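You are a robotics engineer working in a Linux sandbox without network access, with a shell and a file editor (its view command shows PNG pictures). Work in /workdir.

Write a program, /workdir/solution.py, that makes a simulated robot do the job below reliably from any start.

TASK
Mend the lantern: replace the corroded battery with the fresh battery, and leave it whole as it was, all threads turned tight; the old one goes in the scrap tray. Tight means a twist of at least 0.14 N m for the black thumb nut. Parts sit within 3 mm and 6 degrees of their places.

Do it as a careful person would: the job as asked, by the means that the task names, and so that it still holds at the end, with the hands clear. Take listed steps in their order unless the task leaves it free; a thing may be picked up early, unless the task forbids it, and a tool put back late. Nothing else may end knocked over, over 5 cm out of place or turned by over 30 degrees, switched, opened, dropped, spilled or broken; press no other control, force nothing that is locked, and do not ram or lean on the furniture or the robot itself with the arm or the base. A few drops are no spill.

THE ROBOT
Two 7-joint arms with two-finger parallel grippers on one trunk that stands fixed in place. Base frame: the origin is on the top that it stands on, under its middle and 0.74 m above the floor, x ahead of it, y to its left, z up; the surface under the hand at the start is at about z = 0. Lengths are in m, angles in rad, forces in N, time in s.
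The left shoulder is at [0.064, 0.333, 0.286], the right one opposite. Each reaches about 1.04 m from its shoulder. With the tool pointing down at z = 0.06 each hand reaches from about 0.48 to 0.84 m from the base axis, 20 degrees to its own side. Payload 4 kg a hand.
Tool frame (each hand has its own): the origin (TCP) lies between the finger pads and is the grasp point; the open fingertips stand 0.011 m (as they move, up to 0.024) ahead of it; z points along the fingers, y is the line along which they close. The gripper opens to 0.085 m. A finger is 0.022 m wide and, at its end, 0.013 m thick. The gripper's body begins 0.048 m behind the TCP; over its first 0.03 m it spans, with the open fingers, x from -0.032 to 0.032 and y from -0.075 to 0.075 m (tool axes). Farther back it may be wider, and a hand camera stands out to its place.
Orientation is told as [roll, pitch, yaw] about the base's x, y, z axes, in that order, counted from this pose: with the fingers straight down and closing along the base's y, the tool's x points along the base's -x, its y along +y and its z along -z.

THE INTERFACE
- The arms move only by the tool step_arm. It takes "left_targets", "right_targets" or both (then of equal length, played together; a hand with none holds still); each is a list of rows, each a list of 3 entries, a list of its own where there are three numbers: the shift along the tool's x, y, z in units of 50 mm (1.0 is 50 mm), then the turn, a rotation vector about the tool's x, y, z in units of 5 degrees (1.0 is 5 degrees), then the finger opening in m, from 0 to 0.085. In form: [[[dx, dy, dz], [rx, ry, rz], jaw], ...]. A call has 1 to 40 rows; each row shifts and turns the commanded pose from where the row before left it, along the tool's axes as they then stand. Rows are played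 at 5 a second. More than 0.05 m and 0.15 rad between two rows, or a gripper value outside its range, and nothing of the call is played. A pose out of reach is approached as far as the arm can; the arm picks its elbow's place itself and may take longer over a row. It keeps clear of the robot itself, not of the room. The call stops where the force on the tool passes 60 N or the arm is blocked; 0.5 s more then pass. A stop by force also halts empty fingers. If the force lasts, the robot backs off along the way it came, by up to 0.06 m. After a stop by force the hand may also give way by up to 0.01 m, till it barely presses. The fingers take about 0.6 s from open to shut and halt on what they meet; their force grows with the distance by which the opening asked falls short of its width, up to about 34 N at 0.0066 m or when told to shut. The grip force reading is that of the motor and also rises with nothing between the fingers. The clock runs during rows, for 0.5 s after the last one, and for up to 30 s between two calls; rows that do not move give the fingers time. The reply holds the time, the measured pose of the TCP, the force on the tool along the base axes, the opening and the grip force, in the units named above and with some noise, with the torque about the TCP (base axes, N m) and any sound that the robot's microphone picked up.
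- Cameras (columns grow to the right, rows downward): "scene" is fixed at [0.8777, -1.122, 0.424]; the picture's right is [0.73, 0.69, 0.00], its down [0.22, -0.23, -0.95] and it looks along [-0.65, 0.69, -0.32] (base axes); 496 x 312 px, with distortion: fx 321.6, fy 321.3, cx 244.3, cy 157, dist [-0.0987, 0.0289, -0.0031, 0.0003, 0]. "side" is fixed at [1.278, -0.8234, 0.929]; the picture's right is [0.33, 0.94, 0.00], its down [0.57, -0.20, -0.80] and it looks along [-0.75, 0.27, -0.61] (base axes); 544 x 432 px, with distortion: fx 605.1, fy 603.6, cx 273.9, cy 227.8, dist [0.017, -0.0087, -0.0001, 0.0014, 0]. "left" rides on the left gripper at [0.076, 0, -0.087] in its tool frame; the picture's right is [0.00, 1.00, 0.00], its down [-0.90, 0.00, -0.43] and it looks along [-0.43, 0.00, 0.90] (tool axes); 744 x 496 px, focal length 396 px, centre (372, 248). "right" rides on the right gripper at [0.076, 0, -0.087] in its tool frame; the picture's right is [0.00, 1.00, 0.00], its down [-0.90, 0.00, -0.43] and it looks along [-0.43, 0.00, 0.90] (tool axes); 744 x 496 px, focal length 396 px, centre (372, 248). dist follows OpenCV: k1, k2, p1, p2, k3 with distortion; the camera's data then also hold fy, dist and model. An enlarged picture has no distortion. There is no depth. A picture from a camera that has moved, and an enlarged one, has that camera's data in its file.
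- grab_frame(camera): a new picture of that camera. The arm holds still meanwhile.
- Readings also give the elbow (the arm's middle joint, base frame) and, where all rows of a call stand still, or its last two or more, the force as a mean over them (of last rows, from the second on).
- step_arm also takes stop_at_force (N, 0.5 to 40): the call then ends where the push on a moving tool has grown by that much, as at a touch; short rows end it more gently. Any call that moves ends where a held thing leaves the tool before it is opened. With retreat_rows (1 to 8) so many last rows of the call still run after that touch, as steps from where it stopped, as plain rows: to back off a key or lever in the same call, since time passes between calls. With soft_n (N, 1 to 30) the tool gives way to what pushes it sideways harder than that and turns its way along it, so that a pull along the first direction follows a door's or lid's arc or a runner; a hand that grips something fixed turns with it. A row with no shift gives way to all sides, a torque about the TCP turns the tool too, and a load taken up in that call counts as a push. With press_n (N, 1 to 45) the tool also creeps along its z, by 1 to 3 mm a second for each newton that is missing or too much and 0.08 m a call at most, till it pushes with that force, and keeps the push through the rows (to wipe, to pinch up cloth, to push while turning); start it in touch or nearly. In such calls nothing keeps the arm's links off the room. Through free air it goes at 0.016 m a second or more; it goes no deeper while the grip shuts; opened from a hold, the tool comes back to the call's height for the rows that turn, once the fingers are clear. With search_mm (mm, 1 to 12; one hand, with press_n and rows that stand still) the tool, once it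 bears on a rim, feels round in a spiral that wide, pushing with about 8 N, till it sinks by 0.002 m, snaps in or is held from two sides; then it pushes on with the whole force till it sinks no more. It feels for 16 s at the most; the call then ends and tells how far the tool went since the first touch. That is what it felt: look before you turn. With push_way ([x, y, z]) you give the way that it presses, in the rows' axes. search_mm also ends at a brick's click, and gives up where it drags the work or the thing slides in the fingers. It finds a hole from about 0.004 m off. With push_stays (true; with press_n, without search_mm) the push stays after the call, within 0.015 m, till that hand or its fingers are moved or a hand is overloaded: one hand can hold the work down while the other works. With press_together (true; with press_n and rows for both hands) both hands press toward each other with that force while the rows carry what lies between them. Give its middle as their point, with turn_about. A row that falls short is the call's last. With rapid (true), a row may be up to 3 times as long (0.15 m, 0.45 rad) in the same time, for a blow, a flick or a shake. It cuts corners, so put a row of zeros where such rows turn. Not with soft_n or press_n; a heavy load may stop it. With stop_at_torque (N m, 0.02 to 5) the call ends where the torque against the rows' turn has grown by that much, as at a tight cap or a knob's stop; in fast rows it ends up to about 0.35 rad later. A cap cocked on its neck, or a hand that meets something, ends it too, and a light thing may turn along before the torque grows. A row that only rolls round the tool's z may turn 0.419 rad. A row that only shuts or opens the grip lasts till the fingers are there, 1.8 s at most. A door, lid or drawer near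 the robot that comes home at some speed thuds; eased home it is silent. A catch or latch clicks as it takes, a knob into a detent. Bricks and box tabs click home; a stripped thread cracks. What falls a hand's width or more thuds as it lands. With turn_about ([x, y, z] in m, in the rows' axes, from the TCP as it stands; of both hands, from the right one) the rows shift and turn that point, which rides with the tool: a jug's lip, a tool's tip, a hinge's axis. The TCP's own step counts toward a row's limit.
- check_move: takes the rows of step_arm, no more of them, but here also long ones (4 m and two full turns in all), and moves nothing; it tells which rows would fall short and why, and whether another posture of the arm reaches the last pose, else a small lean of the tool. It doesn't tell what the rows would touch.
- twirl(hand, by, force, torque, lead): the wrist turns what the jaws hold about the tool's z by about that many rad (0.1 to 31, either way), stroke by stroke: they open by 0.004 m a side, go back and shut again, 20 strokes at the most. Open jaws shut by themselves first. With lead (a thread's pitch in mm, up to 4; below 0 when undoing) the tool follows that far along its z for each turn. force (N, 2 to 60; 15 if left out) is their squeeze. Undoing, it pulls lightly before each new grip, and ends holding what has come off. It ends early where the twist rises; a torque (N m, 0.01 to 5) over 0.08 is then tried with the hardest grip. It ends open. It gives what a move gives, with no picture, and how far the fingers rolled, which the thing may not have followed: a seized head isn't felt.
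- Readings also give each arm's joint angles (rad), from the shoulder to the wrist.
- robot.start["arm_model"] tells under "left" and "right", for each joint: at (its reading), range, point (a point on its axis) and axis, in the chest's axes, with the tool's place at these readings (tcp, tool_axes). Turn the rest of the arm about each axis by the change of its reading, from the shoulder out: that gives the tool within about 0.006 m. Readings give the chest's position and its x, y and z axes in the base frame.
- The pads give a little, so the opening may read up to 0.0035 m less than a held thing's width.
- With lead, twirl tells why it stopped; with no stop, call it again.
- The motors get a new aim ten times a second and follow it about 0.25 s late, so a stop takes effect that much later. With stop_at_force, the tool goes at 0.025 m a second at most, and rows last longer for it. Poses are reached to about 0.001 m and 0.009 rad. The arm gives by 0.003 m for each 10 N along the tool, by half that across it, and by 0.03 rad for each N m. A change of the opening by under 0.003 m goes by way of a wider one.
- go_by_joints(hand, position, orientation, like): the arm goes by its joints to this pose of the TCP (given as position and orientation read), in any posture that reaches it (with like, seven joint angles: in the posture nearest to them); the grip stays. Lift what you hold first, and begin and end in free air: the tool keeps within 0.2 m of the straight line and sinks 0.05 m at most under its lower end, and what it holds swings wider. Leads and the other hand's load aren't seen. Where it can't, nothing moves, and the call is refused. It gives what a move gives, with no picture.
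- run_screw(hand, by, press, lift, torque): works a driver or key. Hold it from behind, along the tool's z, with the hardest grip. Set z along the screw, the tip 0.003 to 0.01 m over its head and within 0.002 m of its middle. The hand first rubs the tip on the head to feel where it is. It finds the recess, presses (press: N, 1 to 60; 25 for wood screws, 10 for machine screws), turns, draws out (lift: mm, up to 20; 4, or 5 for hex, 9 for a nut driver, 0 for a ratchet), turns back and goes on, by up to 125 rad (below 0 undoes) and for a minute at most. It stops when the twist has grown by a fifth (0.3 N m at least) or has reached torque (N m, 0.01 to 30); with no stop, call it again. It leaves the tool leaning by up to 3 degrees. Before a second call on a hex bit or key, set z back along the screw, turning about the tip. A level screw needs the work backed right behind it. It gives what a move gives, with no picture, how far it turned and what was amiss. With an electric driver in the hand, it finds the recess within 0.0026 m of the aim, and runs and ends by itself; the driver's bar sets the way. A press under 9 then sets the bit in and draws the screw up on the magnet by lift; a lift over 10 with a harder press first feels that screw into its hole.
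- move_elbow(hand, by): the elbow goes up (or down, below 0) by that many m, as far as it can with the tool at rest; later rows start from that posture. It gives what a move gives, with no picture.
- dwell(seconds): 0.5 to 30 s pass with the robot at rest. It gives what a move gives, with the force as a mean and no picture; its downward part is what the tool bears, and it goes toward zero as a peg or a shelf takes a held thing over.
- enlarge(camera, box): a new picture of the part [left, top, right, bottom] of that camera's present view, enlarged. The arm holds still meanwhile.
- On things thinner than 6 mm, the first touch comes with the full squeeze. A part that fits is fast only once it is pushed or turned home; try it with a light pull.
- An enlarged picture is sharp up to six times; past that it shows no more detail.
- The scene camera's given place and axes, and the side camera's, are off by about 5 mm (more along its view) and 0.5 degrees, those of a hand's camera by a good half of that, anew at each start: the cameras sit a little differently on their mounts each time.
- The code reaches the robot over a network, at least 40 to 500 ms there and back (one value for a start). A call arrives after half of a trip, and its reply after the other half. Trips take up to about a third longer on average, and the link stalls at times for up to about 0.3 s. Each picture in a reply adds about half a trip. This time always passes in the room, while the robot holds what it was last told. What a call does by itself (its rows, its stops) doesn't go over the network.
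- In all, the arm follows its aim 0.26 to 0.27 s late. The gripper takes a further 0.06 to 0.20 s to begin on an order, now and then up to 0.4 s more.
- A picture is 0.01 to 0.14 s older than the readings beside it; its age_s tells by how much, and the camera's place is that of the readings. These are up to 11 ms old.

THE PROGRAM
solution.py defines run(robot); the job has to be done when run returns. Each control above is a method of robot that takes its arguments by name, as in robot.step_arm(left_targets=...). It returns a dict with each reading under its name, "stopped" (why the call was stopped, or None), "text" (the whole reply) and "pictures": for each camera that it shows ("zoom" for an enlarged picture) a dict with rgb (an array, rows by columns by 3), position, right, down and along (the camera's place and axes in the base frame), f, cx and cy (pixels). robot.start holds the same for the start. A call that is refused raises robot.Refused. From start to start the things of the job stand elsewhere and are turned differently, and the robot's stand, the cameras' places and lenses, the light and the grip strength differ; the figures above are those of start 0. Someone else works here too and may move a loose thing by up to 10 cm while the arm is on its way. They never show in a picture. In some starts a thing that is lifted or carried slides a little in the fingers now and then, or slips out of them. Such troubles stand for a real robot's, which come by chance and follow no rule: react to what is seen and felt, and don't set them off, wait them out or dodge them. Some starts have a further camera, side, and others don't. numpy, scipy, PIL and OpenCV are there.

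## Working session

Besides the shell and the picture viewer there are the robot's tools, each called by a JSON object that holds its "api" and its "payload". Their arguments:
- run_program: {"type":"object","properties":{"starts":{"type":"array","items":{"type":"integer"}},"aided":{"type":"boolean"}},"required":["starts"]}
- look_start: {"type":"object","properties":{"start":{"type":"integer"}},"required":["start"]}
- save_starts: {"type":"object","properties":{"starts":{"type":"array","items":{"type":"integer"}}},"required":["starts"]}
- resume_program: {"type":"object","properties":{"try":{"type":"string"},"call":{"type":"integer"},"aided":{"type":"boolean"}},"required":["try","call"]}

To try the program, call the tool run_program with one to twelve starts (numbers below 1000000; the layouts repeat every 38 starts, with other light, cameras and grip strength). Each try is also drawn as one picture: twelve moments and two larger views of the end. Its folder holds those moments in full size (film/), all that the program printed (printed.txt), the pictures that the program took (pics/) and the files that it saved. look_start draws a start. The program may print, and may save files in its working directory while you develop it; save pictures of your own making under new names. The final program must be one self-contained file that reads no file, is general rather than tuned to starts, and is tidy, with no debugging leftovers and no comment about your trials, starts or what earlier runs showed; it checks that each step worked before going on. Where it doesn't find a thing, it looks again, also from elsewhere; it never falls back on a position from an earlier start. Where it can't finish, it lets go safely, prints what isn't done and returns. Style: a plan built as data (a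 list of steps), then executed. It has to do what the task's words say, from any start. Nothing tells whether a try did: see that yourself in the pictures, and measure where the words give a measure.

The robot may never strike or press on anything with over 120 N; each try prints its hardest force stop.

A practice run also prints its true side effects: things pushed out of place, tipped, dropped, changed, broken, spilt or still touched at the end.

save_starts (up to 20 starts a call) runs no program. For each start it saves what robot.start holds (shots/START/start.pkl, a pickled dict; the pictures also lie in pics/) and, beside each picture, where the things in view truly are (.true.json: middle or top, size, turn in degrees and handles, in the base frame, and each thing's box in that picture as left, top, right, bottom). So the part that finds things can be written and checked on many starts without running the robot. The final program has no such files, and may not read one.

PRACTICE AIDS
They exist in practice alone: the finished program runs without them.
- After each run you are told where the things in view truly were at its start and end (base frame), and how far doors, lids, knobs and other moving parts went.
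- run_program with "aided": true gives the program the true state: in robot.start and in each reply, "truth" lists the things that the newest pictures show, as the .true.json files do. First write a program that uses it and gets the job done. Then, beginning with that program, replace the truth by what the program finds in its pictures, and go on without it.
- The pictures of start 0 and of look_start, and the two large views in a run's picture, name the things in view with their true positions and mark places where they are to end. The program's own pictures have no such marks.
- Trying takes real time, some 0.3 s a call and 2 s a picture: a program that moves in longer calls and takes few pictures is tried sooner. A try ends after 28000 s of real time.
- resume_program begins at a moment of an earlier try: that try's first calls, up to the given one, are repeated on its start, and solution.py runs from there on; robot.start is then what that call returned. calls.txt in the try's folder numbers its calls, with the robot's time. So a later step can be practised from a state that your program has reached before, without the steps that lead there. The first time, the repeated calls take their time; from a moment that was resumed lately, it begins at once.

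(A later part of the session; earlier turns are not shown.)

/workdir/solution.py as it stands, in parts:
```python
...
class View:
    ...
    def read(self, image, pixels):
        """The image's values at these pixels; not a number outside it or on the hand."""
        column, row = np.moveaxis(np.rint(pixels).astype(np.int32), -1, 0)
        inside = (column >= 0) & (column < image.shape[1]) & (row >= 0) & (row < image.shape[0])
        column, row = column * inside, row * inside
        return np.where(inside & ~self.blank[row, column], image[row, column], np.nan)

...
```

```bash
cd /workdir; cat src/g_job.py; cat dev/tail.py build.sh lg.sh
```

```text
# ---------------------------------------------------------------- the job

NUDGES = [(0, 0), (-0.0015, 0), (0.0015, 0)]
PITCH = 0.0008
NUT_HELD, NUT_LOOSE = 0.018, 0.032
TIGHT = 0.22


class Job:
    """The steps of the plan, and the skills that they are made of. A step that raises Trouble can be done again."""

    def __init__(self, robot):
        self.robot, self.scene = robot, Scene(robot)
        self.planner = Planner(self.scene)
        self.lantern, self.tray, self.things = self.scene.lantern, self.scene.tray, self.scene.things
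        self.overviews, self.origin = [], None

    # -- moving about

    def move(self, arm, goal):
        distance, angle = apart(arm.pose, goal)
        if distance < 0.02 and angle < 0.2:
            return arm.go(goal)
        route = self.planner.route(arm, goal, now=True)
        try:
            for pose, joints in route or ():
                arm.swing(pose, joints)
        except self.robot.Refused:
            route = None
        if route is None:
            self.planner.refused.append((arm.side, goal))
            raise Trouble("the arm found no way")

    def stow(self, arm):
        home = arm.chain.forward(arm.home)[0]
        if apart(arm.pose, home)[0] > 0.02:
            self.move(arm, home)

    def travel(self, arm, goal):
        self.stow(self.scene.other(arm))
        self.move(arm, goal)

    # -- looking

    def find_table(self):
        scene = self.scene
        self.overviews = [scene.view(arm) for arm in scene.arms]
        self.overviews += [View(self.robot.grab_frame(camera=name)["pictures"][name], arms=scene.robot_blocks())
                           for name in self.robot.start["pictures"] if name not in ("left", "right")]
        scene.find_table(self.overviews)
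        for arm in scene.arms:
            self.planner.allot(arm)

    def scan(self):
        """Takes pictures from above that together show the table as far as the arms reach."""
        scene, views = self.scene, []
        cells = lattice(np.zeros(3), 1, 0.05)
        cells = cells[[min(arm.chain.radius(cell) for arm in scene.arms) < 0.7 for cell in cells]]
        unseen = np.ones(len(cells), bool)
        while len(views) < 7:
            wanted = cells[unseen & scene.on_table(cells, 0.02)]
            offers = [(share * len(wanted) - 8 * (arm is not self.planner.worker), share * len(wanted), arm, pose)
                      for arm in scene.arms if len(wanted)
                      for share, pose in itertools.islice(self.planner.overlooks(arm, wanted, self.overviews), 1)]
            _, gain, arm, pose = max(offers, key=lambda offer: offer[0], default=(0, 0, None, None))
            if gain < 12:
                break
            self.travel(arm, pose)
            views.append(scene.view(arm))
            self.overviews.append(views[-1])
            unseen &= ~(views[-1].shows(cells, scene.solids()) & (np.linalg.norm(cells - views[-1].eye, axis=1) < 0.75))
        return views

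    def find(self, *names):
        """Searches the whole table for things."""
        views, missing = self.scan(), []
        if self.planner.ground is UNEXPLORED:
            self.scene.find_table(self.overviews)
        for thing in (self.things[name] for name in names):
            matches = [self.scene.search(thing, [view], np.zeros(3), 1) for view in views]
            best = max(filter(None, matches), key=lambda match: match.worth, default=None)
            if best is None:
                missing.append(thing.name)
            else:
                thing.rest(None, best.pose)
        if missing:
            raise Trouble(f"the {missing[0]} is not to be seen")

    def survey(self):
        self.find(*(name for name in ("tray", "lantern", "leaflet", "fresh battery") if not self.things[name].known))
        self.planner.ground = FLOOR

    def look_at(self, thing, arm=None, count=1):
        """Looks at a thing closely, from as many sides as it takes."""
        arms, views = [arm] if arm else sorted(self.scene.arms, key=lambda each: (
            each is not self.planner.worker, each.chain.radius(thing.pose[:3, 3]))), []
        for _ in range(count + 2):
            offers = ((each, pose) for each in arms for share, pose in itertools.islice(
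                self.planner.viewpoints(each, thing, [view.eye for view in views]), 1) if share > 0.3)
            arm, pose = next(offers, (None, None))
            if arm is None:
                break
            self.travel(arm, pose)
            views.append(self.scene.view(arm))
            if len(views) >= count and self.scene.sight(thing, views[-count:]).good:
                return
        self.find(thing.bearers[-1].name)
        raise Trouble(f"the {thing.name} was not where it had been")

    def calibrate(self, arm, thing):
        """Fits the mount of a hand's camera, from pictures of a thing on all sides."""
        model, views, arm.mount = self.scene.model(thing), [], None
        middle, top = thing.pose[:3, 3], as_balls(model)[:, 2].max()
        for roll, rise in ((-2.1, 0.08), (-0.7, 0.16), (0.7, 0.08), (2.1, 0.16)):
            poses = [arm.chain.upright(spot + (top + rise) * UP, roll) for spot in lattice(middle, 0.09, 0.03)]
            for share, pose in itertools.islice(self.planner.vantages(
                    arm, poses, middle[None] + top * UP, lambda pose: np.linalg.norm(pose[:2, 3] - middle[:2])), 1):
                if share:
                    self.travel(arm, pose)
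                    views.append(self.scene.view(arm))
        match = len(views) > 1 and Match(model, thing.pose, views, self.scene.solids(thing), reaches=(24, 14, 8, 4, 3, 3))
        if not match or match.share < 0.7:
            self.look_at(thing)
            raise Trouble(f"the pictures of the {thing.name} do not agree")
        thing.rest(thing.base, match.pose)
        arm.mount = match.mount

    def find_contacts(self):
        """Finds out which way round the battery and its bar lie in the open lantern."""
        bar, old, fresh = (self.things[name] for name in ("bar", "corroded battery", "fresh battery"))
        self.look_at(self.lantern, self.planner.worker)
        view = self.planner.worker.view
        fits = [Match(BAR, self.lantern.pose @ frame(yaw=turn) @ bar.seat, [view], []) for turn in BOTH_WAYS]
        if fits[0].good == fits[1].good:
            raise Trouble("the bar is not to be seen")
        for thing in (bar, old, fresh):
            thing.seat = frame(yaw=PI * fits[1].good) @ thing.seat
        bar.place, old.place = bar.seat, old.seat

    # -- taking and putting

    def reach_for(self, thing, arm, grip):
        """Brings the open fingers round a thing, and watches it on the way."""
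        planned = thing.pose
        self.travel(arm, hover(planned @ grip, thing.base))
        arm.grip(thing.opening)
        if not self.scene.sight(thing, [self.scene.view(arm)]).good:
            self.look_at(thing)
            self.travel(arm, hover(thing.pose @ grip, thing.base))
        depth = as_balls(self.scene.model(thing))[:, 2].max() - grip[2, 3] + 0.04
        for height in (depth, 0):
            distance, angle = apart(planned, thing.pose)
            if distance > 0.012 or angle > 0.15 and not thing.round:
                raise Trouble(f"the {thing.name} has moved")
            planned, goal = thing.pose, shifted(thing.pose @ grip, height * UP)
            arm.line(goal, 0.005, stop_at_force=3)
            if self.scene.sight(thing, [self.scene.view(arm)]).absent or apart(arm.pose, goal)[0] > 0.004:
                raise Trouble(f"the fingers do not get round the {thing.name}")
            if height:
                arm.settle(shifted(thing.pose @ grip, height * UP), 0.001)
        if apart(planned, thing.pose)[0] > 0.004:
            raise Trouble(f"the {thing.name} has moved")
        arm.settle(thing.pose @ grip, 0.0007)

    def check_grip(self, thing, arm):
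        if not arm.holds(thing.width):
            raise Trouble(f"the {thing.name} is not between the fingers")

    def take(self, thing, arm, grip, lift=None):
        if arm.mount is None:
            self.calibrate(arm, thing.bearers[-1])
        base = thing.base
        threaded = base is self.lantern and thing.blocks is NUT
        if threaded:
            grip = inverse(thing.pose) @ arm.chain.upright((thing.pose @ grip)[:3, 3], -SWEEP)
        self.reach_for(thing, arm, grip)
        arm.grip(thing.width - 0.009)
        self.check_grip(thing, arm)
        if threaded:
            self.unscrew(thing, arm)
        turn = heading(arm.pose) + PI - heading(thing.pose)
        thing.rest(arm, thing.pose @ frame(yaw=turn if thing.round else wrap(2 * turn) / 2))
        thing.place[1, 3] = 0
        thing.gripped, start = thing.place, arm.pose
        if base is self.lantern:
            stuck = arm.line(shifted(start, thing.mouth * UP), 0.005, stop_at_force=thing.weight + 3)
            self.check_grip(thing, arm)
            if stuck:
                arm.touch(arm.pose[2, 3] - start[2, 3], force=thing.weight + 6)
                self.release(thing, base)
                raise Trouble(f"the {thing.name} sticks")
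        arm.go(hover(start, base) if lift is None else shifted(start, lift * UP), step=0.01)
        self.check_grip(thing, arm)
        self.scene.sight_held(thing)

    def set_down(self, thing, goal):
        """Lowers the held thing by feel till it stands; it may hang lower in the fingers than it seems."""
        arm = thing.base
        above = shifted(goal, min(thing.pose[2, 3] - goal[2, 3], 0.03) * UP)
        arm.go(above @ inverse(thing.place), step=0.005, stop_at_force=3)
        met = arm.touch(thing.pose[2, 3] - goal[2, 3] + 0.01)
        self.check_grip(thing, arm)
        if not met or thing.pose[2, 3] > goal[2, 3] + 0.022:
            raise Trouble(f"the {thing.name} does not come to stand")

    def insert(self, thing):
        """Lets the held part sink into its seat; feels round for the way in where it catches."""
        arm, goal = thing.base, self.lantern.pose @ thing.seat
        if thing.round:
            goal = frame(goal[:3, 3], heading(thing.pose))
        arm.go(shifted(goal, (thing.mouth + 0.005) * UP) @ inverse(thing.place), step=0.005, stop_at_force=3)
        self.scene.sight_held(thing)
        for nudge in NUDGES:
            self.scene.confirm(self.lantern, arm.view)
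            arm.settle(goal @ frame((*nudge, thing.mouth)) @ inverse(thing.place))
            arm.press(thing.mouth + 0.003)
            for feel in (False, True):
                if feel:
                    arm.feel_round()
                    arm.press(thing.pose[2, 3] - goal[2, 3] + 0.003)
                self.check_grip(thing, arm)
                if thing.pose[2, 3] - goal[2, 3] > 0.0025:
                    self.scene.sight_held(thing)
                if abs(thing.pose[2, 3] - goal[2, 3]) < 0.0025 and arm.force[2] > 1.5 - thing.weight:
                    return
        raise Trouble(f"the {thing.name} does not go down to its place")

    def release(self, thing, base):
        arm, pose = thing.base, thing.pose
        arm.grip(thing.opening)
        height = 0 if base is None else thing.seat[2, 3] if base is self.lantern else 0.004
        thing.rest(base, frame((*pose[:2, 3], height), heading(pose)))
        arm.go(shifted(arm.pose, 0.04 * UP), step=0.005, stop_at_force=6)
        arm.go(hover(shifted(arm.pose, -0.04 * UP), base), step=0.01)

    def put(self, thing, base, place):
        """Puts the held thing on the table or in another thing, at a pose given in the frame of that."""
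        arm, goal = thing.base, place if base is None else base.pose @ place
        self.travel(arm, hover(goal @ inverse(thing.place), base))
        self.check_grip(thing, arm)
        self.scene.sight_held(thing)
        if base is not None:
            self.scene.confirm(base, arm.view)
        if base is not self.lantern:
            self.set_down(thing, goal)
        elif thing.blocks is NUT:
            self.screw_on(thing, arm)
        else:
            self.insert(thing)
        self.release(thing, base)

    def set_aside(self, thing, takers):
        arm, grip = thing.base, inverse(thing.place)
        place = self.planner.parking(thing, arm, grip, takers or [(0, arm, grip)])
        if place is None:
            raise Trouble(f"there is no free place for the {thing.name}")
        self.put(thing, None, place)

    def bring(self, thing, base, places):
        """Brings a thing to one of these places in a base, by way of the table if no one grip serves both ends."""
        planner = self.planner
        self.look_at(base, planner.worker if base is self.lantern else None)
        for _ in range(4):
            goals = [base.pose @ place for place in places]
            ends = planner.options(thing, base, goals)
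            takers = [(0, arm, grip) for _, arm, grip, _ in ends]
            if not thing.held:
                self.take(thing, *planner.first_grip(thing, takers))
            arm, grip = thing.base, inverse(thing.place)
            fitting = base is not self.lantern or thing.round or any(
                each is arm and np.less(apart(grip, hold), (0.005, 0.1)).all() for _, each, hold in takers)
            if thing.blocks is NUT:
                goals = [frame(goal[:3, 3], heading(arm.chain.upright(goal[:3, 3], SWEEP) @ thing.place)) for goal in goals]
            elif thing.round:
                goals = [goal @ frame(yaw=yaw) for goal in goals for yaw in ALL_ROUND]
            ways = planner.options(thing, base, goals, [(0, arm, grip)]) if fitting else []
            if ways and (base is not self.lantern or arm is planner.worker):
                return self.put(thing, base, inverse(base.pose) @ ways[0][3])
            self.set_aside(thing, takers)
        raise Trouble(f"no grip takes the {thing.name} to the {base.name}")

    def haul(self, goal):
        """Carries the closed lantern by its handle, low over the table."""
        lantern = self.lantern
        way = self.planner.haul(goal, self.planner.options(lantern, None, [lantern.pose]))
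        if way is None:
            raise Trouble("there is no way to carry the lantern")
        arm, grip, lift = way
        self.take(lantern, arm, grip, lift)
        arm.go(shifted(goal, lift * UP) @ inverse(lantern.place), step=0.008, stop_at_force=8)
        self.check_grip(lantern, arm)
        self.set_down(lantern, goal)
        self.release(lantern, None)

    # -- threads

    def on_thread(self, arm):
        """Pulls lightly on the nut in the fingers; tells whether the thread holds it."""
        start = arm.pose[2, 3]
        for _ in range(8):
            arm.play(arm.rise(0.0012 + GIVE * max(arm.force[2], 0)) + arm.still(3))
            if arm.force[2] < -2.5:
                return True
            if arm.pose[2, 3] > start + 0.0025:
                return False
        raise Trouble("the hand does not rise")

    def unscrew(self, nut, arm):
        """Turns the gripped nut, stroke by stroke, till a light pull lifts it."""
< truncated lines 312-319 >
...et[2, 3])) @ DOWN)
                return arm.grip(nut.width - 0.009)
            self.regrip(arm, shifted(start, min(stroke * PITCH * SWEEP / PI, 0.005) * UP), -SWEEP)
            arm.play(arm.still() + arm.roll(2 * SWEEP) + arm.still(2))
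        raise Trouble("the nut does not come off")

    def regrip(self, arm, pose, roll):
        """Opens the fingers a little, goes to the place of that pose and rolls back. The next row shuts them."""
        arm.jaw = NUT_LOOSE
        shift = (inverse(arm.pose) @ pose)[:3, 3]
        arm.play(arm.still() + arm.relax() + [arm.row(shift)] + arm.roll(roll - arm.rolled))
        arm.jaw = NUT_HELD

    def screw_on(self, nut, arm):
        """Starts the held nut on its stud and runs it down till it meets the hood."""
        arm.go(at_height(arm.pose, nut.seat[2, 3] + nut.mouth + 0.005 + nut.place[2, 3]), step=0.005, stop_at_force=3)
        self.scene.sight_held(nut)
        self.scene.sight(self.lantern, [arm.view])
        seat = (self.lantern.pose @ nut.seat)[:3, 3]
        arm.settle(frame(seat + nut.mouth * UP, heading(nut.pose)) @ inverse(nut.place))
        arm.press(nut.mouth + 0.003, 4)
        if nut.pose[2, 3] > seat[2] + 0.0055:
            arm.feel_round()
        self.check_grip(nut, arm)
        arm.play(arm.roll(-2 * SWEEP, 0.2), press_n=4)
        if not self.on_thread(arm):
            raise Trouble("the nut did not take the thread")
        nut.rest(self.lantern, self.lantern.pose @ nut.seat)
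        self.run_down(nut, arm, 0.0045)
        nut.rest(arm, nut.pose)

    def run_down(self, nut, arm, gap):
        """Turns a nut that has about this far to go, stroke by stroke, till the twist rises."""
        lowest = at_height(arm.pose, (nut.pose @ nut.grips[0])[2, 3])
        for stroke in range(20):
            self.regrip(arm, shifted(lowest, max(gap - stroke * PITCH * SWEEP / PI, 0) * UP), SWEEP)
            stopped = arm.play(arm.still() + arm.roll(-2 * SWEEP), stop_at_torque=0.12)
            self.check_grip(nut, arm)
            if stopped:
                return
        raise Trouble("the nut does not come down on the hood")

    def tighten(self, name):
        """Turns a nut to the torque, and takes a new grip to feel that it stays there."""
        nut, arm = self.things[name], self.planner.worker
        grip = inverse(nut.pose) @ arm.chain.upright(nut.pose[:3, 3] + 0.0295 * UP, 1.0)
        self.reach_for(nut, arm, grip)
        for _ in range(6):
            arm.grip(0)
            self.check_grip(nut, arm)
            arm.play(arm.still(2), press_n=10)
            before = arm.pose
            stopped = arm.play(arm.roll(-0.9, 0.03), press_n=10, stop_at_torque=TIGHT)
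            arm.grip(nut.opening)
            if stopped and apart(before, arm.pose)[1] < 0.06:
                return arm.go(hover(arm.pose, self.lantern), step=0.01)
            if not stopped:
                self.run_down(nut, arm, 0.002)
                self.regrip(arm, at_height(arm.pose, (nut.pose @ grip)[2, 3]), 1.0)
        raise Trouble("the nut does not get tight")

    # -- steps

    def make_room(self):
        """Chooses the working arm, and carries the lantern to where that gets at all of it."""
        self.look_at(self.lantern)
        if self.origin is None:
            self.origin = self.lantern.pose
        self.planner.worker, goal = self.planner.workplace()
        if goal is not None:
            self.haul(goal)

    def true_up(self):
        self.calibrate(self.planner.worker, self.lantern)

    def take_off(self, name):
        part = self.things[name]
        if part.base is self.lantern:
            self.take(part, *self.planner.first_grip(part, []))
        if part.held:
            self.set_aside(part, [])

    def scrap(self, name):
        thing = self.things[name]
        if thing.base is not self.tray:
            self.bring(thing, self.tray, [frame((0, 0, 0.004), yaw) for yaw in np.arange(12) * PI / 6])
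        self.look_at(thing)
        if (np.abs(thing.place[:2, 3]) > (0.03, 0.02)).any():
            raise Trouble(f"the {name} is not well in the tray")

    def put_in(self, name):
        part = self.things[name]
        if part.base is not self.lantern:
            self.bring(part, self.lantern, [part.seat])
        self.scene.sight(part, [self.scene.view(self.planner.worker)])

    def return_lantern(self):
        self.look_at(self.lantern)
        distance, angle = apart(self.lantern.pose, self.origin)
        if distance > 0.015 or angle > 0.15:
            self.haul(self.origin)

    def clear_hands(self):
        for arm in self.scene.arms:
            self.stow(arm)

    def recover(self):
        """After trouble: notes what has left the fingers, and lifts the hands clear."""
        for arm in self.scene.arms:
            for thing in self.scene.riders(arm):
                if not arm.holds(thing.width):
                    thing.rest(None, frame(thing.pose[:3, 3] * (1, 1, 0), heading(thing.pose)))
            load = self.scene.riders(arm)
            if not load and arm.jaw < arm.width - 0.002:
                arm.grip(min(arm.width + 0.008, OPEN))
            if self.lantern in load:
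                arm.touch(self.lantern.pose[2, 3] + 0.01)
                self.release(self.lantern, None)
            elif arm.pose[2, 3] < 0.24:
                arm.line(at_height(arm.pose, 0.25), 0.005, stop_at_force=5 + sum(thing.weight for thing in load))


PLAN = [
    ("find the table", Job.find_table),
    ("find the things on it", Job.survey),
    ("make room to work on the lantern", Job.make_room),
    ("true up the hand's camera", Job.true_up),
    ("take off the first nut", Job.take_off, "first nut"),
    ("take off the second nut", Job.take_off, "second nut"),
    ("take off the hood", Job.take_off, "hood"),
    ("take off the globe", Job.take_off, "globe"),
    ("take off the deck", Job.take_off, "deck"),
    ("see which way the battery lies", Job.find_contacts),
    ("take out the bar", Job.take_off, "bar"),
    ("scrap the corroded battery", Job.scrap, "corroded battery"),
    ("put in the fresh battery", Job.put_in, "fresh battery"),
    ("put back the bar", Job.put_in, "bar"),
    ("put back the deck", Job.put_in, "deck"),
    ("put back the globe", Job.put_in, "globe"),
    ("put back the hood", Job.put_in, "hood"),
    ("screw on the second nut", Job.put_in, "second nut"),
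    ("screw on the first nut", Job.put_in, "first nut"),
    ("tighten the first nut", Job.tighten, "first nut"),
    ("tighten the second nut", Job.tighten, "second nut"),
    ("return the lantern to its place", Job.return_lantern),
    ("take the hands away", Job.clear_hands),
]


def run(robot):
    job = Job(robot)
    for index, (words, step, *arguments) in enumerate(PLAN):
        for _ in range(8):
            try:
                step(job, *arguments)
                break
            except Trouble as trouble:
                print(f"{words}: {trouble}")
                job.recover()
        else:
            print("Not done: " + "; ".join(words for words, *_ in PLAN[index:]))
            return
    print("The lantern is mended.")


# ================================================================ development harness
import json, os, pickle, sys, time, traceback
cv2.setNumThreads(1)
_LOG = open("log.txt", "a", buffering=1)
_JS = open("log.jsonl", "a", buffering=1)
_TRUE = {"lantern": "red lantern body", "tray": "scrap tray", "leaflet": "leaflet", "fresh battery": "fresh battery",
         "corroded battery": "corroded battery", "bar": "yellow hold-down bar", "deck": "white lamp deck",
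         "globe": "clear lantern globe", "hood": "red lantern hood", "first nut": "black thumb nut", "second nut": "black thumb nut"}
_S = dict(n=0, t=0.0, truth=[], pic=0, match=None, cpu=time.process_time())


def _log(*a):
    print(*a, file=_LOG)


def _where():
    return ">".join(f.name for f in traceback.extract_stack()[:-2] if f.filename == __file__ and not f.name.startswith("_")
                    and f.name not in ("run", "play", "line", "f", "<module>"))[-70:]


class _Rec:
    def __init__(s, r):
        s._r, s.start, s.Refused = r, r.start, r.Refused
        _S["truth"] = r.start.get("truth", [])

    def __getattr__(s, n):
        def f(**k):
            t0, cpu = time.time(), time.process_time() - _S["cpu"]
            _S["n"] += 1
            try:
                r = getattr(s._r, n)(**k)
            except s.Refused as e:
                _log("%4d REFUSED %s %s %s" % (_S["n"], n, _where(), str(e)[:200]))
                raise
            finally:
                _S["cpu"] = time.process_time()
            _S["t"] = r.get("time", _S["t"])
            if r.get("pictures") and "truth" in r:
                _S["truth"] = r["truth"]
            side = k.get("hand") or k.get("camera") or ("left" if "left_targets" in k else "right")
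            text = "%4d t%.0f %s %s %s" % (_S["n"], _S["t"], n[:5], side[0], _where())
            if n == "grab_frame":
                _S["pic"] += 1
                text += " pic%d" % _S["pic"]
            else:
                text += " (%.4f %.4f %.4f) y%.2f w%.4f F(%.1f %.1f %.1f)" % (
                    *r[side + "_position"], r[side + "_orientation"][2], r[side + "_grip_width"],
                    *r.get(side + "_mean force", r[side + "_contact_force"]))
                if r.get("stopped"):
                    text += " STOP " + str(r["stopped"])[:110]
                extra = [l for l in r["text"].splitlines() if not l.startswith(("left", "right", "time", "chest", "truth", "head"))]
                if extra and not r.get("stopped"):
                    text += " | " + " ".join(extra)[:200]
            _log(text + (" cpu%.1f" % cpu if cpu > 1 else ""))
            _JS.write(json.dumps(dict(n=_S["n"], call=n, args=k, real=time.time() - t0, where=_where(),
                                      reply={a: b for a, b in r.items() if a != "pictures"}),
                                 default=lambda o: np.asarray(o).tolist()) + "\n")
            return r
        return f


def _error(thing, pose):
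    ts = [t for t in _S["truth"] if t["name"] == _TRUE[thing.name] and "foot_top_z" in t]
    if not ts or pose is None:
        return "(%.4f %.4f %.4f) %.1f" % (*pose[:3, 3], np.degrees(heading(pose))) if pose is not None else "None"
    t = min(ts, key=lambda t: np.linalg.norm(t["centre"][:2] - pose[:2, 3]))
    if thing.name == "leaflet":
        pose = pose @ frame((-0.137, 0.0735, 0))
    off = (pose[:3, 3] - [*t["centre"][:2], t["foot_top_z"][0]]) * 1000
    if thing.name == "bar":
        pose = pose @ frame(yaw=PI / 2)
    turn = (np.degrees(heading(pose)) - t["yaw"] + 90) % 180 - 90
    flip = abs(wrap(heading(pose) - np.radians(t["yaw"]))) > PI / 2
    return "ERR(%.1f %.1f %.1f) %.1f%s tilt %s/%.1f" % (*off, 0 if thing.round else turn, "F" * int(flip), t["tilt"],
                                                         np.degrees(np.arccos(min(pose[2, 2], 1))))


def _stats(m):
    return "None" if m is None else "%s %d/%d doubt %.1f" % ("good" if m.good else "BAD", m.hits, m.shown, m.doubt[:2].max() * 1000)


def _patch(cls, name, after):
    old = getattr(cls, name)

    def _new(*a, **k):
        r = old(*a, **k)
        after(r, *a, **k)
        return r
    setattr(cls, name, _new)


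_patch(Match, "__init__", lambda r, m, *a, **k: _S.update(match=m) if sys._getframe(2).f_code.co_name.startswith("sight") else
       _log("       confirm", _stats(m), np.round(untwist(inverse(a[1]) @ m.pose) * 1000, 1)) if sys._getframe(2).f_code.co_name == "confirm" else
       _log("       match", _stats(m), np.round(untwist(m.mount) * 1000, 1)) if sys._getframe(2).f_code.co_name in ("calibrate",) else None)
_patch(Scene, "sight", lambda r, s, t, *a, **k: _log("       sight", t.name, _stats(r), _error(t, t.pose)))
_patch(Scene, "sight_held", lambda r, s, t, *a, **k: _log("       held", t.name, r.good, _stats(r), _error(t, t.pose),
       "in hand", np.round(t.place[:3, 3] * 1000, 1) if t.held else ""))
_patch(Scene, "search", lambda r, s, t, *a, **k: _log("       search", t.name, _stats(r), _error(t, r.pose) if r else ""))


class _Pickler(pickle.Pickler):
    def persistent_id(s, o):
        if isinstance(o, _Rec):
            return "robot"
        for name in ("LANTERN", "HOOD", "DECK", "GLOBE", "NUT", "BAR", "FRESH", "CORRODED", "TRAY", "LEAFLET", "FLOOR", "UNEXPLORED"):
            if o is globals().get(name):
                return name
        if isinstance(o, type) and globals().get(o.__name__) is o:
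            return o.__name__
        if isinstance(o, np.ndarray) and o.dtype == np.uint8 and o.ndim == 3:
            return ("rgb", o.shape)


def _load(path, robot):
    class U(pickle.Unpickler):
        def persistent_load(s, name):
            return robot if name == "robot" else np.zeros(name[1], np.uint8) if isinstance(name, tuple) else globals()[name]
    return U(open(path, "rb")).load()


def _traced(index, words, step):
    def _step(job, *a):
        _log("==== %d %s (call %d)" % (index, words, _S["n"]))
        if not os.path.exists("ck%02d.pkl" % index):
            _Pickler(open("ck%02d.pkl" % index, "wb")).dump(job)
        try:
            step(job, *a)
        except Trouble as e:
            _log("!!!! TROUBLE", e, [(f.name, f.lineno) for f in traceback.extract_tb(sys.exc_info()[2])][1:])
            raise
        finally:
            _S["job"] = job
    return _step


_run = run


def run(robot):
    global PLAN, Job
    t0, robot = time.time(), _Rec(robot)
    PLAN = [(words, _traced(i, words, step), *a) for i, (words, step, *a) in enumerate(PLAN)][_FROM:_UPTO]
    if _CK:
        job = _load("/workdir/runs/%s/ck%02d.pkl" % (_CK, _FROM), robot)
        reply = robot.dwell(seconds=0.5)
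        for arm in job.scene.arms:
            arm.note(reply)
        real, Job = Job, lambda _: job
    try:
        _run(robot)
    except Exception:
        _log(traceback.format_exc())
        print(traceback.format_exc()[-900:])
    if "job" in _S:
        if _CK:
            Job = real
        _Pickler(open("ckend.pkl", "wb")).dump(_S["job"])
    print("sim %.0f real %.0f cpu %.0f calls %d pics %d" % (_S["t"], time.time() - t0, time.process_time(), _S["n"], _S["pic"]))
#!/bin/sh
# build.sh            -> dev/sol.py only
# build.sh dev [upto] [from] [run folder]  -> solution.py with the harness
# build.sh final      -> clean solution.py
cd /workdir
cat src/*.py > dev/sol.py
if [ "$1" = dev ]; then
  cat dev/sol.py dev/tail.py > solution.py
  echo "_UPTO, _FROM, _CK = ${2:-99}, ${3:-0}, '${4:-}'" >> solution.py
fi
if [ "$1" = final ]; then cp dev/sol.py solution.py; fi
#!/bin/sh
# lg.sh run start step [lines]
awk -v s="==== $3 " 'index($0,"====")==1{on=index($0,s)==1} on' runs/$1_start$2/log.txt | sed -E 's/[a-z_>]*>([a-z_]+>[a-z_]+) /\1 /; s/STOP stopped in row ([0-9]+) \([a-z]+ hand\): (.{30}).*/STOP r\1 \2/; s/step_ //; s/go_by/J/' | grep -v "grab_" | cut -c1-150 | head -${4:-70}
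```

```bash
cd /workdir; sed -n 300,325p src/g_job.py; cat dev/fake.py; cat dev/slides.py; cat dev/el.py; cat dev/rv.py; cat dev/mkworld.py
```

```text
        """Pulls lightly on the nut in the fingers; tells whether the thread holds it."""
        start = arm.pose[2, 3]
        for _ in range(8):
            arm.play(arm.rise(0.0012 + GIVE * max(arm.force[2], 0)) + arm.still(3))
            if arm.force[2] < -2.5:
                return True
            if arm.pose[2, 3] > start + 0.0025:
                return False
        raise Trouble("the hand does not rise")

    def unscrew(self, nut, arm):
        """Turns the gripped nut, stroke by stroke, till a light pull lifts it."""
        offset, start = inverse(arm.pose) @ nut.pose, arm.pose
        arm.play(arm.still(2), press_n=8)
        arm.play(arm.roll(0.8, 0.1), press_n=8)
        arm.play(arm.relax() + arm.roll(2 * SWEEP - 0.8) + arm.still(2))
        for stroke in range(1, 25):
            self.check_grip(nut, arm)
            if not self.on_thread(arm):
                nut.rest(nut.base, shifted(arm.pose, (0, 0, -offset[2, 3])) @ DOWN)
                return arm.grip(nut.width - 0.009)
            self.regrip(arm, shifted(start, min(stroke * PITCH * SWEEP / PI, 0.005) * UP), -SWEEP)
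            arm.play(arm.still() + arm.roll(2 * SWEEP) + arm.still(2))
        raise Trouble("the nut does not come off")

    def regrip(self, arm, pose, roll):
"""Kinematic stand-in for the robot: tests the planner alone, with true places instead of pictures."""
import sys,time,pickle,os,traceback
os.environ['OMP_NUM_THREADS']='1'; os.environ['OPENBLAS_NUM_THREADS']='1'
sys.path.insert(0,'/workdir/dev')
import sol,geo
from sol import *
cv2.setNumThreads(1)
NAMES={'lantern':'red lantern body','tray':'scrap tray','leaflet':'leaflet','fresh battery':'fresh battery'}
WORLD=pickle.load(open('/workdir/dev/world.pkl','rb')) if os.path.exists('/workdir/dev/world.pkl') else {}
class Fake:
    class Refused(Exception): pass
    def __init__(s,n): s.start=geo.load(n); s.t=0; s.pics=0; s.log=[]
    def grab_frame(s,camera): s.pics+=1; s.t+=1.4; return dict(pictures={camera:s.start['pictures'][camera]})
def line(a,goal,step=0.02,**o):
    d=apart(a.pose,goal)[0]; a.robot.t+=0.9+(d/0.025 if 'stop_at_force' in o else d/step/5)
    q=a.chain.solve(goal)
    if q is None:
        print('   line: no IK',np.round(goal[:3,3],3),round(a.chain.span(goal),3)); return True
    a.pose,a.joints=goal,q; return False
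def swing(a,pose,q):
    a.robot.t+=1+3*np.abs(q-a.joints).max(); a.pose,a.joints=pose,q; a.robot.log.append((a.side,q))
def grip(a,j):
    a.width=j+0.009 if j<a.jaw and j>0.004 and round(j+0.009,4) in(0.047,0.0215,0.0135,0.016,0.024,0.058) else j; a.jaw=j; a.robot.t+=1
Arm.line,Arm.swing,Arm.grip=line,swing,grip
Arm.holds=lambda a,w:True
_view=Scene.view
def view(s,arm,picture=None):
    v=_view(s,arm)
    if not hasattr(arm,'v0'): arm.v0=1
    v.given=arm.pose@arm.lens
    v2=View(dict(rgb=v.rgb,right=v.given[:3,0],down=v.given[:3,1],along=v.given[:3,2],position=v.given[:3,3],f=396,cx=372,cy=248),np.eye(4),[b.placed(arm.pose) for b in fingers(arm.width)],v.arms)
    arm.view=v2; return v2
Scene.view=view
class M: pass
def search(s,thing,views,middle,reach):
    P=s.truth.get(thing.name)
    if P is None: return None
    m=M(); m.pose=P; m.worth=views[0].shows(carry(P,thing.blocks[0].grid(0.03))).mean()
    s.vis.setdefault(thing.name,[]).append(round(m.worth,1))
    return m if m.worth>0.5 else None
Scene.search=search
M.good=True; M.absent=False
Scene.sight=lambda s,t,v:M
Scene.sight_held=lambda s,t:M
Scene.confirm=lambda *a:None
_ft=Scene.find_table
def ft(s,views):
    if s.table is None:
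        if s.n in WORLD: s.table=WORLD[s.n]['table']
        else: _ft(s,views)
Scene.find_table=ft
Job.check_grip=lambda *a:None
class FM:
    def __init__(s,model,pose,views,*a,**k): s.pose=pose; s.mount=np.eye(4); s.share=1
_cal=Job.calibrate
def cal(j,arm,thing):
    old,sol.Match=sol.Match,FM; p=j.robot.pics
    try: _cal(j,arm,thing)
    finally: sol.Match=old; j.notes.append('cal%d'%(j.robot.pics-p))
Job.calibrate=cal
def fc(j):
    j.look_at(j.lantern,j.planner.worker)
Job.find_contacts=fc
def lower(j,thing,goal): thing.base.go(goal@inverse(thing.place),stop_at_force=3); j.robot.t+=5
Job.set_down=lower
Job.insert=lambda j,t:lower(j,t,frame((j.lantern.pose@t.seat)[:3,3],heading(t.pose)))
def unscrew(j,nut,arm): j.robot.t+=90; arm.go(arm.chain.upright(arm.pose[:3,3],SWEEP))
Job.unscrew=unscrew
def screw_on(j,nut,arm): j.robot.t+=90; j.insert(nut)
Job.screw_on=screw_on
def tighten(j,name):
    nut,arm=j.things[name],j.planner.worker
    j.reach_for(nut,arm,inverse(nut.pose)@arm.chain.upright(nut.pose[:3,3]+0.0295*UP,1.0)); arm.go(hover(arm.pose,j.lantern)); j.robot.t+=10
Job.tighten=tighten
_put=Job.put
def put(j,thing,base,place):
    arm=thing.base; _put(j,thing,base,place)
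    if base is None: j.notes.append('%s>%s(%.2f,%.2f)'%(thing.name[:3],arm.side[0],*thing.pose[:2,3])); j.parked.append([b.placed(thing.pose) for b in thing.blocks])
Job.put=put
def one(n,upto=99,shift=None,verbose=False):
    r=Fake(n); j=Job(r); T=geo.truth(n); s=j.scene; s.n=n; s.vis={}; j.notes=[]; j.parked=[]
    s.truth={k:frame((*T[v]['centre'][:2],0),np.radians(T[v]['yaw'])) for k,v in NAMES.items() if v in T}
    if 'leaflet' in s.truth: s.truth['leaflet']=s.truth['leaflet']@frame((0.137,-0.0735,0))
    if n in WORLD: s.truth.update({k:v for k,v in WORLD[n].items() if k!='table'})
    t0=time.time(); ok=True
    for words,step,*a in PLAN[:upto]:
        step=getattr(Job,step.__name__); t1=time.time()
        if shift is not None and 'fresh' in words: s.things['fresh battery'].place=shifted(s.things['fresh battery'].place,shift)
        for k in range(3):
            try: step(j,*a); break
            except Trouble as e: print('  ',n,words,':',e); j.recover()
        else: ok=False; break
        if 'room' in words: j.notes.append('W=%s d%.2f r%.2f'%(j.planner.worker.side[0],apart(j.origin,j.lantern.pose)[0],j.planner.worker.chain.radius(j.lantern.pose[:3,3]))); j.parked.append([b.placed(j.lantern.pose) for b in LANTERN])
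        if verbose: print(words,'t=%.0f cpu %.1f'%(r.t,time.time()-t1))
    print(n,'OK' if ok else 'FAIL','t=%.0f pics %d cpu %.0f'%(r.t,r.pics,time.time()-t0),len(j.overviews)-4,' '.join(j.notes),s.vis if upto<3 else '',flush=True)
    return j
def plot(j,res=0.0033,W=480,H=300):
    s=j.scene; im=np.full((H,W,3),40,np.uint8); Ti=inverse(s.table)
    def px(p): q=carry(Ti,p); return np.rint(np.stack([W/2+q[...,0]/res,H/2-20-q[...,1]/res],-1)).astype(np.int32)
    def poly(b,c,fill=True):
        h=cv2.convexHull(px(b.grid(0.01)))
        cv2.fillConvexPoly(im,h,c) if fill else cv2.polylines(im,[h],True,c,1)
    poly(TABLE[0].placed(s.table),(170,170,170))
    for a in s.arms:
        for r in(0.25,0.65): cv2.circle(im,tuple(px(a.chain.shoulder).tolist()),int(r/res),(120,120,120),1)
        poly(a.chain.column()[0],(255,255,255)); poly(a.solids(a.home)[3],(90,90,90),False)
    for b in POST[:2]: poly(b,(0,0,0))
    for k,c in(('leaflet',(200,230,230)),('tray',(255,80,0)),('fresh battery',(30,30,30)),('lantern',(0,0,220))):
        if k in s.truth:
            for b in s.things[k].blocks[:4 if k=='leaflet' else 2]: poly(b.placed(s.truth[k]),c)
    for P in j.parked: poly(max(P,key=lambda b:b.half[0]*b.half[1]),(0,120,0) if len(P)<8 else (0,0,255),False)
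    cv2.putText(im,'%d %s'%(s.n,j.notes[0] if j.notes else ''),(3,H-8),0,0.5,(0,255,255),1)
    return im
def work(a):
    import signal
    def h(*a): raise TimeoutError
    signal.signal(signal.SIGALRM,h); signal.alarm(120)
    try: return plot(one(*a))
    except Exception: print(a,'CRASH',[(f.name,f.lineno) for f in traceback.extract_tb(sys.exc_info()[2])][2:10],repr(sys.exc_info()[1]),flush=True); return np.zeros((300,480,3),np.uint8)
def many(ns,upto=99,shift=None):
    from multiprocessing import Pool
    with Pool(2) as p: ims=p.map(work,[(n,upto,shift) for n in ns],1)
    while len(ims)%4: ims.append(ims[0]*0)
    cv2.imwrite('/workdir/pics/t.png',np.vstack([np.hstack(ims[i:i+4]) for i in range(0,len(ims),4)]))
if __name__=='__main__':
    if len(sys.argv)>3: one(eval(sys.argv[1])[0],int(sys.argv[2]),verbose=True)
    else: many(eval(sys.argv[1]),int(sys.argv[2]) if len(sys.argv)>2 else 99)
from rv import *
import re,sys
TRUE = {"lantern": "red lantern body", "fresh battery": "fresh battery","corroded battery": "corroded battery", "bar": "yellow hold-down bar", "deck": "white lamp deck",
         "globe": "clear lantern globe", "hood": "red lantern hood", "first nut": "black thumb nut", "second nut": "black thumb nut"}
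for d in sorted(glob.glob('/workdir/runs/'+sys.argv[1]+'_start*')):
    C=calls(d); st={}; byn={}
    for c in C:
        st.update(c['reply']); byn[c['n']]=(c,dict(st))
    prev=None; n=None; holds=0; lines=[]
    for l in open(d+'/log.txt'):
        m=re.match(r'\s*(\d+) t\d+ grab_ (\w) (\S+)',l)
        if m: n=int(m.group(1)); where=m.group(3)
        if 'take>grip' in l: prev=None; holds+=1
        m=re.match(r'\s+held (.*?) (True|False)',l)
        if not m: continue
        c,s=byn[n]; side=c['args']['camera']; T=toolpose(s,side)
        ts=[t for t in c['reply'].get('truth',[]) if t['name']==TRUE[m.group(1)]]
        if not ts: continue
        t=min(ts,key=lambda t:np.linalg.norm(np.array(t['centre'])-T[:3,3]))
        p=carry(inverse(T),t['centre'])*1000; yaw=np.degrees(wrap(2*(np.radians(t['yaw'])-heading(T)))/2)
        cur=np.r_[p,yaw,t['tilt']]
        if prev is not None and (np.abs(cur-prev)[:3].max()>2 or np.abs(cur-prev)[3:].max()>2.5) or prev is None and t['tilt']>2:
            lines.append('   %d %s %s  %s -> %s  %s'%(n,m.group(1),m.group(2),None if prev is None else np.round(prev,1),np.round(cur,1),where[-30:]))
        prev=cur
    print(d[-12:],'holds',holds); print('\n'.join(lines))
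from rv import *
import pickle
W=pickle.load(open('world.pkl','rb'))
print({n:[round(0.37-carry(inverse(w['table']),(0.06,y,0))[1],2) for y in(0.33,-0.33)] for n,w in sorted(W.items())})
for d in sorted(glob.glob('/workdir/runs/'+sys.argv[1]+'_start*')):
    out={}; key=None
    for c in calls(d):
        if c['call']!='step_arm': continue
        side='left' if 'left_targets' in c['args'] else 'right'; r=c['reply']
        sh=np.array([0.06,0.33 if side=='left' else -0.33]); p=np.array(r[side+'_position'][:2])-sh; e=np.array(r[side+'_elbow'][:2])-sh
        lat=(p[0]*e[1]-p[1]*e[0])/np.linalg.norm(p)
        k=('un' if 'unscrew' in c['where'] else 'on' if 'screw_on' in c['where'] else 'other',round(np.linalg.norm(p)/0.04)*4)
        if k[0]=='other': k='other'
        out[k]=max(out.get(k,0),round(abs(lat),2))
    print(d[-8:],out)
"""Views from a run's folder."""
import sys,os
os.environ['OMP_NUM_THREADS']='1'; os.environ['OPENBLAS_NUM_THREADS']='1'
sys.path.insert(0,'/workdir/dev')
from vt import *
import json,glob,geo,time
from PIL import Image
def rundir(r,s): return '/workdir/runs/%03d_start%d'%(r,s)
def calls(d): return [json.loads(l) for l in open(d+'/log.jsonl')]
def pics(d):
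    """list of (call record, picture dict, state) for each grab"""
    C=calls(d); F=sorted(f for f in glob.glob(d+'/pics/*.png') if not os.path.basename(f).startswith('000'))
    st=dict(geo.load(int(d.split('start')[1])%38)); out=[]; k=0
    for c in C:
        st.update(c['reply'])
        if c['call']=='grab_frame':
            p=json.load(open(F[k][:-3]+'json')); p={a:(np.array(b) if isinstance(b,list) else b) for a,b in p.items()}
            p['rgb']=np.array(Image.open(F[k]).convert('RGB')); k+=1
            out.append((c,p,dict(st)))
    return out
def view(x,mount=np.eye(4)):
    c,p,st=x; cam=c['args']['camera']
    if cam not in('left','right'): return View(p)
    return View(p,mount,[b.placed(toolpose(st,cam)) for b in fingers(st[cam+'_grip_width'])])
def true(x,name,k=0):
    t=[t for t in x[2]['truth'] if name in t['name'] and 'foot_top_z' in t]
    if len(t)<=k: return None
    t=t[k]; return frame((*t['centre'][:2],t['foot_top_z'][0]),np.radians(t['yaw']))
def anytrue(P,name):
    return next((true(x,name) for x in P if true(x,name) is not None),None)
from rv import *
import sol,pickle
def loadck(path):
    class U(pickle.Unpickler):
        def persistent_load(s,name): return None if name=='robot' else np.zeros(name[1],np.uint8) if isinstance(name,tuple) else getattr(sol,name)
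        def find_class(s,m,n): return getattr(sol,n) if hasattr(sol,n) and 'numpy' not in m else super().find_class(m,n)
    return U(open(path,'rb')).load()
if __name__=='__main__':
    W=pickle.load(open('world.pkl','rb')) if os.path.exists('world.pkl') else {}
    NAMES={'lantern':'red lantern body','tray':'scrap tray','leaflet':'leaflet','fresh battery':'fresh battery'}
    for d in sorted(glob.glob('/workdir/runs/'+sys.argv[1]+'_start*')):
        n=int(d.split('start')[1]); f=d+'/ck02.pkl' if os.path.exists(d+'/ck02.pkl') else d+'/ckend.pkl'
        j=loadck(f); s=j.scene; T={}
        for c in calls(d)[::-1]:
            for t in c['reply'].get('truth',[]): T[t['name']]=t
        w={'table':s.table}; o=[]
        for k,v in NAMES.items():
            if not s.things[k].known: o.append(k+' MISSING'); continue
            P=s.things[k].pose; w[k]=P
            if v in T:
                Q=P@frame((-0.137,0.0735,0)) if k=='leaflet' else P
                o.append('%s %.0fmm %.1f'%(k[:4],np.linalg.norm(Q[:2,3]-T[v]['centre'][:2])*1000,(np.degrees(heading(P))-T[v]['yaw']+90)%180-90))
        if n<38: W[n]=w
        print(n,fmt(s.table),' | '.join(o))
    pickle.dump(W,open('world.pkl','wb'))
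```

```bash
cd /workdir; ./build.sh dev; python -c "import ast;ast.parse(open('solution.py').read())"
```

```text
(no output)
```

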